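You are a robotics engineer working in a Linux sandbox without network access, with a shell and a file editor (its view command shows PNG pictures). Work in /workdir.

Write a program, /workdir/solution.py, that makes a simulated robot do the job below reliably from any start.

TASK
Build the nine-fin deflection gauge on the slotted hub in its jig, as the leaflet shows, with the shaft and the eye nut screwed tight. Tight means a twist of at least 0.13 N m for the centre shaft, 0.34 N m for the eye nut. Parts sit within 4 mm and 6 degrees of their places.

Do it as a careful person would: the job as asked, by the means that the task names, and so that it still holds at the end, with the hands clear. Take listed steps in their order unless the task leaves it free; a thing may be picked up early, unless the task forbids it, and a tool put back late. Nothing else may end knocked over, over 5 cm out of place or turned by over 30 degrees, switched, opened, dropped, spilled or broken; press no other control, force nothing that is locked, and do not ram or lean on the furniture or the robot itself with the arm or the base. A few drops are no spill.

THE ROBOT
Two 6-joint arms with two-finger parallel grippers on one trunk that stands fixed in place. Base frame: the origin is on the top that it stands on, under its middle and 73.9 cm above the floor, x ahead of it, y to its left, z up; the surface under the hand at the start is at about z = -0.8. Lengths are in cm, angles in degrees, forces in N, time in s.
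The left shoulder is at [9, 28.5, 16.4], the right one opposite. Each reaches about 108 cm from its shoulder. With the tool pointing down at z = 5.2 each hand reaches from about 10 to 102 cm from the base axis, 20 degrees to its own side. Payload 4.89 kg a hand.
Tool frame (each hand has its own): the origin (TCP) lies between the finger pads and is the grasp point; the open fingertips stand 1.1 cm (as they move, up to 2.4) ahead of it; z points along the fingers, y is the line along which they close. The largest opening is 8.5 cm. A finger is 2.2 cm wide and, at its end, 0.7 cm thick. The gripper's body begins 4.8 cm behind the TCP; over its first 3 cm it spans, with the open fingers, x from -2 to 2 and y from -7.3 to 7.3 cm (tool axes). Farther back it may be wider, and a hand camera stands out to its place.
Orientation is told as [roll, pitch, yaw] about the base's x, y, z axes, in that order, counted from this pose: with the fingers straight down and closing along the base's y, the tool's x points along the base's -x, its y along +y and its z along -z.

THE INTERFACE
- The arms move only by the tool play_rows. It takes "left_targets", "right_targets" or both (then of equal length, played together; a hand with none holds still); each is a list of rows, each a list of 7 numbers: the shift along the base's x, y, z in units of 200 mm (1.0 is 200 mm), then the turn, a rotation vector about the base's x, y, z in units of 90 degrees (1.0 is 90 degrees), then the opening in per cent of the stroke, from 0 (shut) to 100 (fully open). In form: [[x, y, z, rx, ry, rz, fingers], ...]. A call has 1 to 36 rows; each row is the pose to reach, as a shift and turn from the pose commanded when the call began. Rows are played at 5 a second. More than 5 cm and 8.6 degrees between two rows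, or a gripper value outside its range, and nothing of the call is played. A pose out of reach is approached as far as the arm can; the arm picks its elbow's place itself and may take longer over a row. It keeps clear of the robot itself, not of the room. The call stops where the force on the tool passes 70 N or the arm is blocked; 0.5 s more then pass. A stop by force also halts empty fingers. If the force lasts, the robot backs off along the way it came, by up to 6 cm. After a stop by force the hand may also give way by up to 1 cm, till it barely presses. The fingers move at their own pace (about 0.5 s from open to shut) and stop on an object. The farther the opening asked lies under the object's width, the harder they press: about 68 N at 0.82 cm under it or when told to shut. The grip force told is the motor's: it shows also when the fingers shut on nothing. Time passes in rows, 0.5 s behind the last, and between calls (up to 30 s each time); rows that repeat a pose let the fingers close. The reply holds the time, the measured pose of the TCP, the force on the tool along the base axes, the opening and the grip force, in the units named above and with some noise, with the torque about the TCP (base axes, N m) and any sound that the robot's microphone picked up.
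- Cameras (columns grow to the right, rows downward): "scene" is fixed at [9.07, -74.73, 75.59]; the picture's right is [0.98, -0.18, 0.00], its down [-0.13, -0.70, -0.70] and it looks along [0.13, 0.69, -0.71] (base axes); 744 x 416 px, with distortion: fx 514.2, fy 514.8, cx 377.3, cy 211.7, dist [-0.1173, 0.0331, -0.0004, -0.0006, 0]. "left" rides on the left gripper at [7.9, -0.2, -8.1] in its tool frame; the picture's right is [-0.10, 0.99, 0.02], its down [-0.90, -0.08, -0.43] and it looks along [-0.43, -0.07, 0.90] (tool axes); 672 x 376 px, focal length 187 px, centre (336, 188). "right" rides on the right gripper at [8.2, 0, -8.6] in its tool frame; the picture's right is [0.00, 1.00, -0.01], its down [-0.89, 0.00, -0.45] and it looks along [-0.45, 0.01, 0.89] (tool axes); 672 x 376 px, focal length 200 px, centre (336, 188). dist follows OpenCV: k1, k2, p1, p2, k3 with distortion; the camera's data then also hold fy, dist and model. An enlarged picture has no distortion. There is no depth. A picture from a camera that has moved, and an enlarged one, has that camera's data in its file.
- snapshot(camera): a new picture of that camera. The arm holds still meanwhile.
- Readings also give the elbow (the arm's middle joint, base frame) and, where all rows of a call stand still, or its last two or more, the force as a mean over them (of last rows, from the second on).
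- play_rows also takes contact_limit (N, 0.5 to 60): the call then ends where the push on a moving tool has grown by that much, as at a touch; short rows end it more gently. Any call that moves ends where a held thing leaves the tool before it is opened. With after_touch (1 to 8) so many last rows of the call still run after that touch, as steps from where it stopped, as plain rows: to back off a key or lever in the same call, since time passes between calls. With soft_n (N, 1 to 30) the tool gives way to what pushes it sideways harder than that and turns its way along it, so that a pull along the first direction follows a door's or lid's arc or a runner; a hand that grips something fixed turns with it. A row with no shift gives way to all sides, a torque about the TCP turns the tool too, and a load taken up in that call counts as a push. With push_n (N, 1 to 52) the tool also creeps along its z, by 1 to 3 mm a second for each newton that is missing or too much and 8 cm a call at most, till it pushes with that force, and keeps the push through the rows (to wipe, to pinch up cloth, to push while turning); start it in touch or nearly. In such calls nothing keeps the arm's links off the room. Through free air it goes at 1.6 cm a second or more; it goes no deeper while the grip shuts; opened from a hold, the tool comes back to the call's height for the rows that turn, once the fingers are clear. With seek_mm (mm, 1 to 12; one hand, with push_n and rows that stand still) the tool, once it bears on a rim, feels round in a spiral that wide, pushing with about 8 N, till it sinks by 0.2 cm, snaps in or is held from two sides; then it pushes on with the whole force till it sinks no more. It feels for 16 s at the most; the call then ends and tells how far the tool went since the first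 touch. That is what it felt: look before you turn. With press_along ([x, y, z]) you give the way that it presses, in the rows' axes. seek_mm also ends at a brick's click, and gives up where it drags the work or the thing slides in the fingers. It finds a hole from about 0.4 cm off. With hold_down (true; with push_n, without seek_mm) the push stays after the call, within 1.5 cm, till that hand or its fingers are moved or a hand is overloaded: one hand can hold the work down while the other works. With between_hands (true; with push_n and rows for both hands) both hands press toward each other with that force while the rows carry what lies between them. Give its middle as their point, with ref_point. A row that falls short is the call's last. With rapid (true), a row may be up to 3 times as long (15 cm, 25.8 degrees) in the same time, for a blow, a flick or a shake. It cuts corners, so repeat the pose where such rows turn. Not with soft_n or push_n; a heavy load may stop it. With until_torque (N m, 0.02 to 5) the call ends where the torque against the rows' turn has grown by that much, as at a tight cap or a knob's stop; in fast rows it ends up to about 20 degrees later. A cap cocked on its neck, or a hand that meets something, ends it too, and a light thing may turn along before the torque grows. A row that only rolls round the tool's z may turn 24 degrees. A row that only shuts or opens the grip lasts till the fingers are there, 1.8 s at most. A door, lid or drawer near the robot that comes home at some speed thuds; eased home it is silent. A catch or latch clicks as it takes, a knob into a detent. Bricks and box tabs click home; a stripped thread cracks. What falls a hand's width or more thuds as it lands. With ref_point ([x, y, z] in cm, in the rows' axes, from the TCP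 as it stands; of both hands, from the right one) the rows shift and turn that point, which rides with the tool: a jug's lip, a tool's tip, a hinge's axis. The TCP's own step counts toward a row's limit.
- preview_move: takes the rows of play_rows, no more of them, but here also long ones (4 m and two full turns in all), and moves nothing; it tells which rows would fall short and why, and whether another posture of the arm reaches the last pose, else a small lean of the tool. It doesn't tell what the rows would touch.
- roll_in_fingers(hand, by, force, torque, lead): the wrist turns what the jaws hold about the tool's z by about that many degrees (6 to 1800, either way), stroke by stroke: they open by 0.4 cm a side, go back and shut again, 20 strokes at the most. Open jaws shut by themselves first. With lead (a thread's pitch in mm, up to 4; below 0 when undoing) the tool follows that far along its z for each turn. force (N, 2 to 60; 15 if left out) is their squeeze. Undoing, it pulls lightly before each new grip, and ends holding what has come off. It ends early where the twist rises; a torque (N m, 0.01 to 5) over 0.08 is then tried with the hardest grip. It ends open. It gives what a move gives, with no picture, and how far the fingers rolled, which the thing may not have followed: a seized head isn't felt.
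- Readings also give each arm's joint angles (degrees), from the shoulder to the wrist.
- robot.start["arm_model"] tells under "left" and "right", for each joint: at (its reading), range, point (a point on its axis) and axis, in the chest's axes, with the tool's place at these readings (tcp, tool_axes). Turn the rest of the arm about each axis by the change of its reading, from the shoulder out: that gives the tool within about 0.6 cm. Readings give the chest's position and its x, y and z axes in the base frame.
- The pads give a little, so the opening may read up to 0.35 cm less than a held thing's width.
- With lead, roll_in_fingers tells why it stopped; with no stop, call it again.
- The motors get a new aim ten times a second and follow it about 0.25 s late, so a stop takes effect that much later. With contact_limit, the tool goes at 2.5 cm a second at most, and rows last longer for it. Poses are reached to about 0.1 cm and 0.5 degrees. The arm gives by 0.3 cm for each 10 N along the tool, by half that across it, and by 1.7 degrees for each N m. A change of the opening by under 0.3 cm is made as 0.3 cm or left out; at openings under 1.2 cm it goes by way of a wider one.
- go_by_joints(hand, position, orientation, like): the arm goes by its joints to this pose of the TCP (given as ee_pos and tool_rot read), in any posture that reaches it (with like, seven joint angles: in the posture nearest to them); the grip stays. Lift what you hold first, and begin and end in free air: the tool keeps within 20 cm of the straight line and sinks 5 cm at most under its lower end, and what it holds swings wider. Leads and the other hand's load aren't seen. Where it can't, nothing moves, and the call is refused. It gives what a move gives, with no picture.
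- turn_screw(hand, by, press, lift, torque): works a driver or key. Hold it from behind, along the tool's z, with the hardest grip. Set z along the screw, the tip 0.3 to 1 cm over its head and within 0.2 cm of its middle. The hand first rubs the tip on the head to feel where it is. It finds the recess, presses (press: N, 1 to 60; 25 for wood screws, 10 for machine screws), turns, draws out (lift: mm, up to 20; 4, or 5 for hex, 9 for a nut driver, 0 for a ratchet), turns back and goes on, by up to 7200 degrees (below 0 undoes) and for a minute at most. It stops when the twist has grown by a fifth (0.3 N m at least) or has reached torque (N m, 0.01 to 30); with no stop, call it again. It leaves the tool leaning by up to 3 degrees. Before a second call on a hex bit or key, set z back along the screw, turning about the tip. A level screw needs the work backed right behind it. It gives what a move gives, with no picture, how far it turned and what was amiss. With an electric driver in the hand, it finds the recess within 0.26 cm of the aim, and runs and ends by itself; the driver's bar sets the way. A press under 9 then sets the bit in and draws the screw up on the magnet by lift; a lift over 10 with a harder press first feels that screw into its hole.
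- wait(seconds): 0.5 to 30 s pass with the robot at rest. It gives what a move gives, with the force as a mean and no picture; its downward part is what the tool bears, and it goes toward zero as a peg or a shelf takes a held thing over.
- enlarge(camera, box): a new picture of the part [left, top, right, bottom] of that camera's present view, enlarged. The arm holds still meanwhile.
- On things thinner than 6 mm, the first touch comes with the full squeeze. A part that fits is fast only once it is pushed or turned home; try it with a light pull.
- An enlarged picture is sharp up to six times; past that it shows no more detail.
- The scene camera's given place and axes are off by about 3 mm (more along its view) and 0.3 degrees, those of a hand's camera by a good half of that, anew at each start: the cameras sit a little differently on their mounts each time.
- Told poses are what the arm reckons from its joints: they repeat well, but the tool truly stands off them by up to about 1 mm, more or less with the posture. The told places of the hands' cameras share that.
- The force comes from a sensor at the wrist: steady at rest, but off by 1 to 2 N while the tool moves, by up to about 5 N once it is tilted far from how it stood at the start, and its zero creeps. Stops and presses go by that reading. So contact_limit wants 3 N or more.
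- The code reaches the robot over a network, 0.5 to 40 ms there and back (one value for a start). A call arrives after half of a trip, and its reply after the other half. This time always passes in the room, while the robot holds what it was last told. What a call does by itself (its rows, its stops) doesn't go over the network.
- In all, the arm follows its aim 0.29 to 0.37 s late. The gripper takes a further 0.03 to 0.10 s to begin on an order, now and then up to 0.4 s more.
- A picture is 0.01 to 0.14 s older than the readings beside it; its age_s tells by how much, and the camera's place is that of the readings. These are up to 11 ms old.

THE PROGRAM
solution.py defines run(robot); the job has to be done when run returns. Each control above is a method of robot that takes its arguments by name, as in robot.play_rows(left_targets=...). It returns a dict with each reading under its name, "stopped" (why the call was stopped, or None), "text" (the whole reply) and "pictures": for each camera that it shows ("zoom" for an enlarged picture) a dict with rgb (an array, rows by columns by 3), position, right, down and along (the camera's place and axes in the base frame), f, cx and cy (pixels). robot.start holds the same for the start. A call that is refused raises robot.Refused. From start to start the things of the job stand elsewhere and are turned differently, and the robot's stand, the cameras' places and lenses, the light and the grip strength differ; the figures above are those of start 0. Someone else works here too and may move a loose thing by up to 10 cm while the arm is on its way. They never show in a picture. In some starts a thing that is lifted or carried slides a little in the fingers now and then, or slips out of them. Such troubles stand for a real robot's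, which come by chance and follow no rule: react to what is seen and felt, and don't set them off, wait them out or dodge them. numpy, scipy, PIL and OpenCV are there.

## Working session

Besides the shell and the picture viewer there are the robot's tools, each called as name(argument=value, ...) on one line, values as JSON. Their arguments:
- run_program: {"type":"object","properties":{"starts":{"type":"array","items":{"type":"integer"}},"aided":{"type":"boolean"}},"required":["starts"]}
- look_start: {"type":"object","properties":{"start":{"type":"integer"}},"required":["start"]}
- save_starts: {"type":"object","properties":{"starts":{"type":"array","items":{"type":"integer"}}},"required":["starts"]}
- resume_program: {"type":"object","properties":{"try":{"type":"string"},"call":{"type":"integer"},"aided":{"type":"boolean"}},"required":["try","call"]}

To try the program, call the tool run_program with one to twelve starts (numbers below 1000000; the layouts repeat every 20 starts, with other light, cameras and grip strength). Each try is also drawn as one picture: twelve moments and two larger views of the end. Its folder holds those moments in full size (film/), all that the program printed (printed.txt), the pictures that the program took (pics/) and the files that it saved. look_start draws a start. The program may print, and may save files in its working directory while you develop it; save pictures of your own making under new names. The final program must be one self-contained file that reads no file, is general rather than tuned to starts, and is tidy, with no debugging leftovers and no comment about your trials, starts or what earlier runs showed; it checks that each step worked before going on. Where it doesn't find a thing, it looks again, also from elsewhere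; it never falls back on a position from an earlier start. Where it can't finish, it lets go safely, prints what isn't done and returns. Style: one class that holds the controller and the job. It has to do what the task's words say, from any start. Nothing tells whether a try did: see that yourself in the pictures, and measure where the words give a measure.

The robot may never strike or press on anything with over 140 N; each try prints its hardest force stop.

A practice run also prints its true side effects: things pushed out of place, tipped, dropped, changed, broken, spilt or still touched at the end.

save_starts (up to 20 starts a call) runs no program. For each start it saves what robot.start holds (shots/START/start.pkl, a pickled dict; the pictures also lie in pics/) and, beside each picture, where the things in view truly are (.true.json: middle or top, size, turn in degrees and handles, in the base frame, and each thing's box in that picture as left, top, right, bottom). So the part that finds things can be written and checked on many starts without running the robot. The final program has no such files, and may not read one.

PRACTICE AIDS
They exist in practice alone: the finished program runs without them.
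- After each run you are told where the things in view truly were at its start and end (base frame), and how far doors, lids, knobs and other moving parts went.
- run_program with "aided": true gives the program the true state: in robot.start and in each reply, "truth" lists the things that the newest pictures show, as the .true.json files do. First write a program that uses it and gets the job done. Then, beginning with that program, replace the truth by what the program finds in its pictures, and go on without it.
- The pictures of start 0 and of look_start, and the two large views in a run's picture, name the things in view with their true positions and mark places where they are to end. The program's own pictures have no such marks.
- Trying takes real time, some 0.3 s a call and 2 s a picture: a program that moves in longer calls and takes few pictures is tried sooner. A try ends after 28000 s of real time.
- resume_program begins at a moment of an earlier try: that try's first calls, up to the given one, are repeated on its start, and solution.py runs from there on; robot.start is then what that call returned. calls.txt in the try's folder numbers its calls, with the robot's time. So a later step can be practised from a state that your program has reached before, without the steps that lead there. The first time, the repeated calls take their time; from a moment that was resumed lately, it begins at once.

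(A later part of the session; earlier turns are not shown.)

```bash
cd /workdir && cat dev/p1.py dev/p2.py
```

```text
"""Builds the nine-fin deflection gauge: shaft, nine fins, nose cap, washer, collar, eye nut.

Lengths are in cm and angles in degrees.  A thing is a drawing of a part together with a place,
a turn and a size; it is found by laying the drawing's edges over the hand cameras' pictures.
"""
from contextlib import suppress
from functools import partial
from itertools import cycle, groupby, pairwise, permutations, product
from types import SimpleNamespace as Record

import cv2
import numpy as np
from scipy import ndimage
from scipy.spatial.transform import Rotation

cv2.setNumThreads(1)

# ---------------------------------------------------------------- geometry

AXES = np.eye(3)
AHEAD, LEFT, UP = AXES
LEVEL = np.array([1., 1., 0.])


def norm(v):
    return np.linalg.norm(v, axis=-1)


def unit(v):
    return v / (norm(v)[..., None] + 1e-12)


def wrap(angle):
    return (angle + 180) % 360 - 180


def heading(angle):
    a = np.radians(angle)
    return np.stack([np.cos(a), np.sin(a), 0 * a], -1)


def bearing(v):
    return np.degrees(np.arctan2(v[..., 1], v[..., 0]))


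def turn(axis, angle=1.):
    return Rotation.from_rotvec(np.multiply.outer(angle, axis), degrees=True).as_matrix()


def turn_of(R):
    return Rotation.from_matrix(R).as_rotvec(degrees=True)


def frame(z, x):
    """The axes with this z whose x lies nearest to the given one."""
    z = unit(z)
    x = unit(x - z * (x @ z))
    return np.stack([x, np.cross(z, x), z], 1)


def lattice(reach, step):
    """Level shifts that fill a disc."""
    line = np.arange(-round(reach / step), round(reach / step) + 1) * step
    return np.array([(x, y, 0.) for x in line for y in line if np.hypot(x, y) <= reach + 1e-6])


# ---------------------------------------------------------------- drawings of the parts

GRAIN = 0.02
SPACING = 0.2


def strung(a, b):
    """Evenly spaced points between two corners."""
    count = max(1, round(norm(b - a) / SPACING))
    return a + np.outer((np.arange(count) + .5) / count, b - a)


def solid(profile, thickness=None, smooth=False, R=AXES, p=(0, 0, 0)):
    """An anticlockwise x-z profile, revolved about z or, given a thickness, drawn out along y.

    creases holds (point, tangent, normal, normal) and skin (point, normal, half facet) rows.
    """
    corners = np.array([(x, 0., z) for x, z in profile])
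    following = np.roll(corners, -1, 0)
    normals = unit(np.cross(LEFT, following - corners))
    creases, skin = [], []
    for a, b, normal, before in zip(corners, following, normals, np.roll(normals, 1, 0)):
        if thickness:
            half = LEFT * thickness / 2
            creases += [(q, LEFT, normal, before) for q in strung(a - half, a + half)]
            creases += [(q + s * half, unit(b - a), normal, s * LEFT) for q in strung(a, b) for s in (1, -1)]
            continue
        count = max(round(2 * np.pi * max(a[0], .5) / SPACING), 1)
        if smooth:
            skin += [(Z @ (a + b) / 2, Z @ normal, Z @ unit(b - a) * np.tan(np.pi / len(corners)))
                     for Z in turn(UP, np.arange(count) * 360 / count)]
            continue
        if a[0] > 0:
            creases += [(Z @ a, Z @ LEFT, Z @ normal, Z @ before) for Z in turn(UP, np.arange(count) * 360 / count)]
        if abs(normal[0]) > .9 and min(a[0], b[0]) > 0 and normal[0] > 0:
            skin += [(Z @ q, Z @ normal, Z @ LEFT * np.tan(np.pi / 45))
                     for Z in turn(UP, np.arange(45) * 8.) for q in strung(a, b)]
    low = corners[:, ::2].min(0) - 2 * GRAIN - (0 if thickness else .2, 0)
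    drawn = corners[:, ::2] - np.outer((corners[:, 0] == 0) & (not thickness), (.2, 0))
    cells = np.round((drawn - low) / GRAIN).astype(np.int32)
    filled = cv2.fillPoly(np.zeros(cells.max(0)[::-1] + 3, np.uint8), [cells], 1)
    creases, skin = np.reshape(creases, (-1, 4, 3)) @ R.T, np.reshape(skin, (-1, 3, 3)) @ R.T
    creases[:, 0] += p
    skin[:, 0] += p
    return Record(creases=creases, skin=skin, filled=cv2.erode(filled, None, iterations=2), low=low,
                  thickness=thickness, R=R, p=np.array(p, float))


def within(body, points):
    q = (points - body.p) @ body.R
    across = q[..., 0] if body.thickness else np.hypot(q[..., 0], q[..., 1])
    rows, columns = body.filled.shape
    row = np.clip((q[..., 2] - body.low[1]) / GRAIN + .5, 0, rows - 1).astype(int)
    column = np.clip((across - body.low[0]) / GRAIN + .5, 0, columns - 1).astype(int)
    inside = body.filled[row, column] > 0
    return inside & (abs(q[..., 1]) < body.thickness / 2 - GRAIN) if body.thickness else inside


def drawing(*bodies, marks=()):
    creases = np.concatenate([b.creases for b in bodies] + [np.reshape(marks, (-1, 4, 3))])
    skin = np.concatenate([b.skin for b in bodies])
    points = np.concatenate([creases[:, 0], skin[:, 0]])
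    return Record(bodies=bodies, creases=creases, skin=skin,
                  box=np.array(list(product(*zip(points.min(0), points.max(0))))))


def slot_marks():
    """The rims and the throats of the hub's nine chamfered slots."""
    marks = []
    for Z, (grow, z) in product(turn(UP, np.arange(9) * 40.), ((0, -.15), (.15, 0))):
        corners = np.array([(x, y * (.3 + grow), z) for x, y in
                            ((2.1, -1), (4.42 + grow, -1), (4.42 + grow, 1), (2.1, 1), (2.1, -1))])
        for a, b in list(zip(corners, corners[1:]))[:3 if grow else 4]:
            marks += [(Z @ q, Z @ unit(b - a), UP, UP) for q in strung(a, b)]
    return marks


def ring(bore, radius, height):
    return drawing(solid([(bore, 0), (radius, 0), (radius, height), (bore, height)]))


def plate(length, width, height, posts):
    """A slab with round posts on it, each given by its place, its radius and its top."""
    return drawing(solid([(-length / 2, 0), (length / 2, 0), (length / 2, height), (-length / 2, height)], thickness=width),
                   *[solid([(0, height), (r, height), (r, top), (0, top)], p=(x, y, 0)) for x, y, r, top in posts])


HUB_HEIGHT, STUD_HEIGHT = 6.27, 2.17
BOARD_HEIGHT, RACK_FLOOR, RACK_HEIGHT = 1.15, .75, 2.6
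SHAFT_HEIGHT, FIN_HEIGHT, TAB_HEIGHT, FIN_WIDTH = 16.8, 14.26, 1.81, 5.15
EYE_HEIGHT, EYE_RADIUS = 3.57, 1.8
FIN_END = [(0, 0), (2.25, 0), (2.25, TAB_HEIGHT), (3.4, TAB_HEIGHT), (FIN_WIDTH, 3.87)]
FIN_PROFILE = FIN_END + [(x, FIN_HEIGHT - z) for x, z in FIN_END[::-1]]
DRAWINGS = {
    'hub': drawing(solid([(0, -2), (5.58, -2), (5.58, -.13), (5.45, 0), (1.58, 0), (1.58, .65), (.5, .65),
                          (.5, STUD_HEIGHT), (0, STUD_HEIGHT)]), marks=slot_marks()),
    'shaft': drawing(solid([(0, 0), (1.275, 0), (1.275, 11.6), (.745, 11.6), (.745, 15.23), (.49, 15.4),
                            (.45, SHAFT_HEIGHT), (0, SHAFT_HEIGHT)])),
    'fin': drawing(solid(FIN_PROFILE, thickness=.53)),
    'cap': drawing(solid([(.78, 0), (5.58, 0), (5.58, 1.85), (4.95, 2.4), (1.6, 2.4), (1.6, 4.1), (.78, 4.1)])),
    'washer': ring(.78, 1.72, .5),
    'collar': ring(.78, 2.05, .9),
    'nut': drawing(solid([(.5, 0), (1.37, 0), (1.37, 1.4), (.5, 1.4)]),
                   solid([(EYE_RADIUS + .485 * c, .485 * s) for c, s, _ in heading(np.arange(36) * 10.)],
                         smooth=True, R=turn(AHEAD, 90.), p=(0, 0, EYE_HEIGHT))),
    'jig': plate(10.4, 14.8, .97, [(x, y, .75, 1.1) for x in (-4.2, 4.2) for y in (-6.3, 6.3)]),
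    'board': plate(24.6, 6.85, BOARD_HEIGHT, [(side * x, 0, r, 2.1) for side in (1, -1) for x, r in ((2.95, .6), (9.2, .4))]),
}


def thing(kind, p, R, size):
    return Record(kind=kind, p=np.array(p, float), R=R, size=np.array(size, float))


def moved(part, shift=0., R=AXES):
    return thing(part.kind, part.p + shift, R @ part.R, part.size)


def at(part, points):
    """Where points of the drawing lie in the room."""
    return part.p + (np.asarray(points) * part.size) @ part.R.T


def local(part, points):
    return (points - part.p) @ part.R / part.size


RAY = np.r_[.08, .16, .3:4:.2, 4:18:.4]


def hidden(points, eye, part):
    """Which of these points the part hides from the eye."""
    start = local(part, points)
    probes = start[:, None] + RAY[:, None] * unit(local(part, eye) - start)[:, None]
    return np.any([within(body, probes).any(1) for body in DRAWINGS[part.kind].bodies], 0)


def outline(part, eye):
    """Points and tangents of the part's edges as seen from the eye."""
    creases, skin = DRAWINGS[part.kind].creases, DRAWINGS[part.kind].skin
    origin = local(part, eye)
    creases = creases[np.einsum('nkj,nj->nk', creases[:, 2:], unit(origin - creases[:, 0])).max(1) > .04]
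    sight = unit(origin - skin[:, 0])
    grazed = abs((skin[:, 1] * sight).sum(1)) < abs((skin[:, 2] * sight).sum(1))
    points = np.concatenate([creases[:, 0], skin[grazed, 0]])
    tangents = np.concatenate([creases[:, 1], np.cross(skin[grazed, 1], skin[grazed, 2])])
    sunk = np.r_[(creases[:, 2] == creases[:, 3]).all(1), np.zeros(grazed.sum())]
    seen = ~hidden(at(part, points + .15 * np.outer(sunk, UP)), eye, part)
    return at(part, points[seen]), unit((tangents[seen] * part.size) @ part.R.T)


# ---------------------------------------------------------------- pictures

def view_of(picture, hand, tool):
    told = np.stack([picture['right'], picture['down'], picture['along']], 1)
    eye = np.array(picture['position'], float)
    return Record(rgb=picture['rgb'], f=picture['f'], centre=np.array([picture['cx'], picture['cy']]) - .5,
                  told_eye=eye, told_axes=told, eye=eye, axes=told, hand=hand, tool=tool, blind=np.zeros((0, 4)))


def remount(view, error):
    """Corrects the camera's told place by a shift and a turn in the tool's axes and a shift of the arm."""
    view.eye = view.told_eye + view.tool @ error[:3] + error[6:]
    view.axes = turn(view.tool @ error[3:6]) @ view.told_axes


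def project(view, points):
    q = ((points - view.eye) @ view.axes).astype(np.float32)
    return q[..., :2] * np.float32(view.f) / np.maximum(q[..., 2:], 1e-3) + view.centre.astype(np.float32)


def shown(view, pixels, margin=2):
    height, width = view.rgb.shape[:2]
    x, y = pixels[..., 0], pixels[..., 1]
    return (x > margin) & (y > margin) & (x < width - 1 - margin) & (y < height - 1 - margin)


def sample(image, pixels):
    flat = pixels.reshape(len(pixels), -1, 2)
    return cv2.remap(image, flat, None, cv2.INTER_LINEAR).reshape(pixels.shape[:-1] + image.shape[2:])


def blur(image, sigma):
    return cv2.GaussianBlur(image, (0, 0), sigma)


def tones(rgb):
    """The colours, mixed and scaled so that the wood's grain and the noise make steps of about one."""
    image = blur(np.sqrt(rgb.astype(np.float32) + 8), .7)
    steps = np.concatenate([(image[1::3, ::3] - image[:-1:3, ::3]).reshape(-1, 3),
                            (image[::3, 1::3] - image[::3, :-1:3]).reshape(-1, 3)])
    calm = steps[norm(steps) <= np.percentile(norm(steps), 80)]
    spread, mix = np.linalg.eigh(calm.T @ calm / len(calm))
    return cv2.transform(image, (mix / np.sqrt(spread + .02 * spread.max() + 1e-6)).T)


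def edge_field(tone):
    """For each pixel twice the direction across its edge, as a vector that is 1 long on a clear edge."""
    dx, dy = (cv2.Sobel(tone, cv2.CV_32F, *order, scale=1 / 8) for order in ((1, 0), (0, 1)))
    xx, yy, xy = (cv2.transform(a, np.ones((1, 3))) for a in (dx * dx, dy * dy, dx * dy))
    return np.dstack([xx - yy, 2 * xy]) / (xx + yy + 12)[..., None]


def cut(views, part, margin):
    """The pieces of these views that show the part, made ready for measuring."""
    pieces = []
    for view in views:
        corners = at(part, DRAWINGS[part.kind].box)
        depth = (corners - view.eye) @ view.axes[:, 2]
        pixels, pixel = project(view, corners), depth.mean() / view.f
        if depth.min() < 2:
            continue
        low = np.maximum(pixels.min(0) - (margin + 2) / pixel, 0).astype(int)
        high = np.minimum(pixels.max(0) + (margin + 2) / pixel, view.rgb.shape[1::-1]).astype(int)
        if (high - low).min() > 16 and shown(view, pixels).sum() >= 2:
            piece = Record(**vars(view))
            piece.rgb, piece.centre, piece.pixel = view.rgb[low[1]:high[1], low[0]:high[0]], view.centre - low, pixel
            piece.tone = tones(piece.rgb)
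            piece.field = edge_field(piece.tone)
            pieces.append(piece)
    return pieces


def seen_edges(part, view, others=()):
    """Points on the part's edges that the view can show, their tangents and the ways across them."""
    points, tangents = outline(part, view.eye)
    sight = unit(points - view.eye)
    across = np.cross(tangents, sight)
    keep = shown(view, project(view, points)) & (norm(across) > (np.arange(len(points)) * .618) % 1 * .8 + .05)
    balls = view.blind[:, :3] - view.eye
    along = sight @ balls.T
    keep &= ~((norm(balls) ** 2 - along ** 2 < view.blind[:, 3] ** 2) & (along > 0)
              & (along < norm(points - view.eye)[:, None])).any(1)
    for other in others:
        keep[keep] = ~hidden(points[keep], view.eye, other)
    return points[keep], tangents[keep], unit(across[keep])


def likeness(part, pieces, shifts=np.zeros((1, 3)), others=(), step=0.):
    """For each shift of the part, the share of its edges that the pictures show."""
    total, count = np.zeros(len(shifts)), 20
    for view in pieces:
        points, tangents, _ = seen_edges(part, view, others)
        if len(points):
            dx, dy = unit(project(view, points + .1 * tangents) - project(view, points)).T
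            field = blur(view.field, max(.5 * step / view.pixel, .3))
            found = sample(field, project(view, points + shifts[:, None]))
            total -= found[..., 0] @ (dx * dx - dy * dy) + found[..., 1] @ (2 * dx * dy)
            count += len(points)
    return total / count


def search(guesses, pieces, shifts, step, others=()):
    """The guess and shift that the pictures bear out best."""
    scores = np.array([likeness(guess, pieces, shifts, others, step) for guess in guesses])
    which, where = np.unravel_index(scores.argmax(), scores.shape)
    return moved(guesses[which], shifts[where])


def edge_offsets(view, points, tangents, across, reach):
    """How far across each point the picture's edge lies, and how clear it is."""
    step = max(reach / 6, .7 * view.pixel)
    offsets = np.arange(-7.5, 8) * step
    probes = (points[:, None, None] + offsets[:, None, None] * across[:, None, None]
              + np.array([-.07, 0, .07])[:, None] * tangents[:, None, None])
    rise = norm(np.diff(sample(view.tone, project(view, probes)).mean(2), axis=1))
    middle = np.arange(-6, 7) * step
    before, here, after = rise[:, :-2], rise[:, 1:-1], rise[:, 2:]
    clear = here ** 2 / (here ** 2 + 12 * step / view.pixel) * (here >= before) * (here > after)
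    best = (clear * np.sqrt(np.sqrt(here)) * np.exp(-(middle / max(reach, 2 * view.pixel)) ** 2 * 2)).argmax(1)
    pick = np.arange(len(points)), best
    fine = .5 * (after - before)[pick] / np.maximum((2 * here - before - after)[pick], 1e-6)
    return middle[best] + np.clip(fine, -.5, .5) * step, clear[pick]


def fit(part, pieces, slack, reach=.4, others=(), axes=AXES):
    """Lays the part's edges on those in the pictures.

    slack tells how far it may shift along and turn about the axes, and grow in width and height.
    """
    slack, gone = np.r_[slack, np.zeros(8 - len(slack))], np.zeros(8)
    for reach in np.r_[np.geomspace(reach, .08, 5), .08]:
        middle = at(part, DRAWINGS[part.kind].box.mean(0))
        rows, offsets, weights, widths = [], [], [], []
        for view in pieces:
            points, tangents, across = seen_edges(part, view, others)
            if len(points):
                offset, clear = edge_offsets(view, points, tangents, across, reach)
                growth = (points - part.p) @ part.R * (across @ part.R)
                rows.append(np.c_[across @ axes, np.radians(np.cross(points - middle, across) @ axes),
                                  growth[:, :2].sum(1), growth[:, 2]] * slack)
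                offsets.append(offset)
                weights.append(clear / (.05 ** 2 + (3 * view.pixel) ** 2))
                widths.append(np.full(len(points), max(reach / 2, view.pixel)))
        if not rows:
            break
        rows, offsets, weights, widths = map(np.concatenate, (rows, offsets, weights, widths))
        step = np.zeros(8)
        for _ in range(4):
            weighted = rows.T * weights / (1 + ((offsets - rows @ step) / widths) ** 2) ** 2
            step = np.linalg.solve(weighted @ rows + np.eye(8), weighted @ offsets - gone)
        gone += step
        step *= slack
        R = turn(axes @ step[3:6])
        part = thing(part.kind, middle + axes @ step[:3] + R @ (part.p - middle), R @ part.R,
                     part.size * (1 + step[[6, 6, 7]]))
    return part


def mounting_error(sightings):
    """The camera's mounting error under which the (view, place) sightings of one thing agree.

    The thing's true place and its size against the assumed one are given along with it.
    """
    slack = np.r_[np.repeat([.2, .15, .15, 10], 3), .1]
    mean = np.mean([place for _, place in sightings], 0)
    rows, gaps = [], []
    for view, place in sightings:
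        ray = place - view.eye
        swing = np.radians(np.cross(AXES, ray).T)
        weight = (AXES - .85 * np.outer(unit(ray), unit(ray))) / .02
        rows.append(weight @ np.c_[view.tool, swing @ view.tool, swing, -AXES, ray] * slack)
        gaps.append(weight @ (mean - place))
    rows, gaps = np.concatenate(rows), np.concatenate(gaps)
    solved = np.linalg.solve(rows.T @ rows + np.eye(len(slack)), rows.T @ gaps) * slack
    return solved[:6], mean + solved[9:12], 1 + solved[12]


def calibration(views, hub, error):
    """The camera's error and the hub, bettered until these all-round views of the hub agree."""
    for reach, rises in ((1.5, (-2, -1, 0, 1, 2)), (.3, (0,))):
        pieces, guesses = cut(views, hub, reach), [moved(hub, z * UP) for z in rises]
        alone = [fit(search(guesses, [piece], lattice(reach, .15), .15), [piece], [1, 1, 1, 0, 0, 5], .3) for piece in pieces]
        sightings = [(piece, seen.p) for piece, seen in zip(pieces, alone) if likeness(seen, [piece])[0] > .5]
        if len(sightings) < 5:
            raise RuntimeError("that isn't the hub")
        step, place, scale = mounting_error(sightings)
        error, hub = error + np.r_[step, 0, 0, 0], thing('hub', place, hub.R, hub.size * (scale, scale, 1))
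        for view in pieces + views:
            remount(view, error)
    return error, fit(hub, pieces[:4], [1, 1, 1, 0, 0, 5, .05])


# ---------------------------------------------------------------- searching the whole bench

CORNER, EXTENT = np.array([-20., -72., 0.]), np.array([104, 140, 50])
FINE = 8


def unblocked(view):
    """The pixels that the robot itself doesn't cover."""
    mask = np.zeros(view.rgb.shape[:2], np.uint8)
    mask[2:-2, 2:-2] = 1
    rim = heading(np.arange(12) * 30.)
    for ball in view.blind:
        sight = ball[:3] - view.eye
        if sight @ view.axes[:, 2] > ball[3] + .3:
            pixels = project(view, ball[:3] + 1.1 * ball[3] * rim @ frame(sight, view.axes[:, 0]).T)
            cv2.fillConvexPoly(mask, np.clip(pixels, -9999, 9999).astype(np.int32), 0)
    return mask


def from_above(view, image, corner, cells, scale=FINE):
    """The image redrawn on the level plane through the corner; columns run along x, rows along y."""
    lens = np.array([[view.f, 0, view.centre[0]], [0, view.f, view.centre[1]], [0, 0, 1]])
    plane = lens @ view.axes.T @ np.c_[AHEAD / scale, LEFT / scale, corner - view.eye]
    return cv2.warpPerspective(image, plane, tuple(map(int, cells)), flags=cv2.INTER_LINEAR | cv2.WARP_INVERSE_MAP)


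def footprint(view, z):
    """The part of the bench's plan that the view shows at this height: its corner, size and slices."""
    height, width = view.rgb.shape[:2]
    rays = np.c_[(np.array(list(product((0, width), (0, height)))) - view.centre) / view.f, np.ones(4)] @ view.axes.T
    spots = (view.eye + rays * (z - view.eye[2]) / np.minimum(rays[:, 2:], -.2) - CORNER)[:, :2] * FINE
    low = np.clip(spots.min(0), 0, EXTENT[:2] * FINE - 8).astype(int)
    high = np.clip(spots.max(0), low + 8, EXTENT[:2] * FINE).astype(int)
    return np.r_[CORNER[:2] + low / FINE, z], high - low, np.s_[low[1]:high[1], low[0]:high[0]]


def plan_fields(views, heights):
    """For each height, the edges that the views agree on."""
    total = np.zeros((len(heights), *EXTENT[1::-1] * FINE, 3), np.float32)
    for view in views:
        tone, mask = tones(view.rgb), view.unblocked
        for layer, z in zip(total, heights):
            corner, cells, place = footprint(view, z)
            valid = cv2.erode(from_above(view, mask, corner, cells), None, iterations=2)
            layer[place] += np.dstack([edge_field(from_above(view, tone, corner, cells)) * valid[..., None], valid])
    return total[..., :2] / (total[..., 2:] + 1)


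def peaks(score, count, apart):
    """The cells of the highest summits of a map, as (row, column)."""
    top = np.argwhere((score == cv2.dilate(score, np.ones((2 * apart + 1,) * 2))) & (score > 0))
    return top[np.argsort(-score[tuple(top.T)])[:count]]


def candidates(views, guesses, heights, count):
    """The places where the edges that a guess has at these heights show best."""
    fields, best, which = plan_fields(views, heights), 0, 0
    for index, guess in enumerate(guesses):
        points, tangents = outline(guess, guess.p + (1, 1, 300))
        cells = np.round((points - guess.p)[:, 1::-1] * FINE).astype(int)
        half, twice, score, used = abs(cells).max() + 2, heading(2 * bearing(tangents)), 0, 0
        for field, z in zip(fields, heights):
            near = (abs(points[:, 2] - z) < .6) & (abs(tangents[:, 2]) < .5)
            used += near.sum()
            for channel in (0, 1):
                kernel = np.zeros((2 * half + 1,) * 2, np.float32)
                np.add.at(kernel, tuple((cells[near] + half).T), -twice[near, channel])
                score = score + cv2.filter2D(field[..., channel], -1, blur(kernel, .6), borderType=cv2.BORDER_CONSTANT)
        which, best = np.where(score / used > best, index, which), np.maximum(best, score / used)
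    return [moved(guesses[which[row, column]], (CORNER + (column / FINE, row / FINE, 0)) * LEVEL)
            for row, column in peaks(best, count, FINE)]


def hub_candidates(views):
    """Places with a nine-fold pattern of dark slots, the clearest first."""
    x, y = np.meshgrid(*[np.arange(-4 * FINE, 4 * FINE + 1) / FINE] * 2)
    band = (abs(np.hypot(x, y) - 3.1) < .8).astype(np.float32)
    wave = band / band.sum() * np.exp(9j * np.arctan2(y, x))
    found = []
    for view in views:
        corner, cells, _ = footprint(view, HUB_HEIGHT - .5)
        dark = -np.log(from_above(view, cv2.cvtColor(view.rgb, cv2.COLOR_RGB2GRAY), corner, cells) + np.float32(15))
        swing = cv2.filter2D(dark, -1, wave.real) + 1j * cv2.filter2D(dark, -1, wave.imag)
        mean, square = (cv2.filter2D(a, -1, band / band.sum()) for a in (dark, dark * dark))
        score = abs(swing) / np.sqrt(abs(square - mean * mean) + .01)
        for row, column in peaks(score, 1, FINE):
            found.append((score[row, column], thing('hub', corner + (column / FINE, row / FINE, 0),
                                                    turn(UP, np.angle(swing[row, column], deg=True) / 9), (.95, .95, 1))))
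    return [hub for _, hub in sorted(found, key=lambda pair: -pair[0])]


def bench_height(views, middle, span):
    """The height at which the views show the same grain of the wood round this point."""
    greys = [np.log(cv2.cvtColor(view.rgb, cv2.COLOR_RGB2GRAY) + np.float32(15)) for view in views]
    grains = [np.tanh((blur(grey, 1) - blur(grey, 5)) * 30) * view.unblocked for grey, view in zip(greys, views)]
    heights, scores = middle[2] + np.arange(-span, span, .05), []
    for z in heights:
        plans = np.array([from_above(view, grain, np.r_[middle[:2] - 16, z], (320, 320), 10)
                          for view, grain in zip(views, grains)])
        scores.append((plans.sum(0) ** 2 - (plans ** 2).sum(0)).sum())
    return heights[np.argmax(scores)]


# ---------------------------------------------------------------- searching for a fin that has fallen

def metal_edges(view):
    """The view with its straight lines, and with those edges that border on something less brown than the bench."""
    red, _, blue = cv2.split(np.log(blur(view.rgb.astype(np.float32), .8) + 3))
    grey = cv2.morphologyEx(np.uint8(red - blue < np.median(red - blue) - .2), cv2.MORPH_OPEN, np.ones((5, 5)))
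    field = edge_field(tones(view.rgb)) * (cv2.dilate(grey, None, iterations=4) * view.unblocked)[..., None]
    lines = cv2.createLineSegmentDetector().detect(np.uint8(blue * 45))[0]
    lines = np.reshape([] if lines is None else lines, (-1, 2, 2))
    lines = lines[norm(lines[:, 1] - lines[:, 0]) > 28]
    return Record(**vars(view), field=blur(field, 1.5), faces=blur(grey * (1 - norm(field)), 1.5),
                  rays=np.dstack([(lines - view.centre) / view.f, np.ones(lines.shape[:2])]) @ view.axes.T)


def edge_support(views, starts, ends, count):
    """How well the views show straight edges between these points, each tried at so many places."""
    total, seen, shares = 0, 1, (np.arange(count, dtype=np.float32)[:, None] + .5) / count
    for view in views:
        a, b = project(view, starts), project(view, ends)
        pixels, along = a[..., None, :] + shares * (b - a)[..., None, :], unit(b - a)
        found, dx, dy = sample(view.field, pixels).mean(-2), along[..., 0], along[..., 1]
        total = total - found[..., 0] * (dx * dx - dy * dy) - found[..., 1] * 2 * dx * dy
        seen = seen + shown(view, pixels).mean(-1)
    return total / seen


def face_support(views, points):
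    """How well the views show plain metal at these rows of points."""
    pixels = [project(view, points) for view in views]
    return (sum(sample(view.faces, spots).mean(-1) for view, spots in zip(views, pixels))
            / (1 + sum(shown(view, spots).mean(-1) for view, spots in zip(views, pixels))))


def straight_edges(views, bench, known):
    """The ends of the clearest straight edges in the room that belong to no known thing."""
    edges, best = [], []
    for one, two in permutations(views, 2):
        normals = np.cross(two.rays[:, 0], two.rays[:, 1])
        depths = (normals @ (two.eye - one.eye))[:, None, None] / np.einsum('mj,nkj->mnk', normals, one.rays)
        ends = (one.eye + one.rays * depths[..., None]).reshape(-1, 2, 3)
        height, length = ends[..., 2] - bench, norm(ends[:, 1] - ends[:, 0])
        edges.append(ends[((height > -.2) & (height < 22)).all(1) & (length > 3.5) & (length < 17.5)])
    edges = np.concatenate(edges)
    edges = edges[thing_gaps(np.c_[edges.mean(1), np.zeros(len(edges))], known) > .15][:30000]
    scores = edge_support(views, edges[:, 0], edges[:, 1], 10) if len(edges) else np.zeros(1)
    while len(best) < 300 and scores.max() > .2:
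        a, b = edges[scores.argmax()]
        best.append((a, b))
        scores[(norm(np.cross(edges - a, unit(b - a))).max(1) < .8) & (norm(edges.mean(1) - (a + b) / 2) < 8)] = 0
    return best


def fallen_fins(views, size, bench, known):
    """Guesses at fins in any attitude, the best first: each is swung round an edge that may be a long side of it."""
    views, guesses = [metal_edges(view) for view in views], []
    rim = np.array([(x, 0, z) for x, z in FIN_PROFILE]) * size
    for a, b in straight_edges(views, bench, known):
        R, anchors = frame(b - a, UP + .01) @ turn(UP, np.arange(0., 360, 6)), []
        for x, _, z in rim[[0, len(FIN_END) - 1]]:
            play = max(rim[-1, 2] - 2 * z - norm(b - a), 0) / 2 + .4
            anchors += [(x, 0, rim[-1, 2] / 2 + slide) for slide in np.arange(-play, play, .3)]
        p = (a + b) / 2 - np.array(anchors) @ R.mT
        corners = p[:, :, None] + (rim @ R.mT)[:, None]
        scores = (edge_support(views, corners, np.roll(corners, -1, 2), 3).mean(2) * (corners[..., 2].min(2) > bench - .5)
                  * np.sqrt(face_support(views, .7 * corners + .3 * corners.mean(2, keepdims=True))))
        swing, anchor = np.unravel_index(scores.argmax(), scores.shape)
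        guesses.append((scores.max(), thing('fin', p[swing, anchor], R[swing], size)))
    return [fin for _, fin in sorted(guesses, key=lambda pair: -pair[0])]
```

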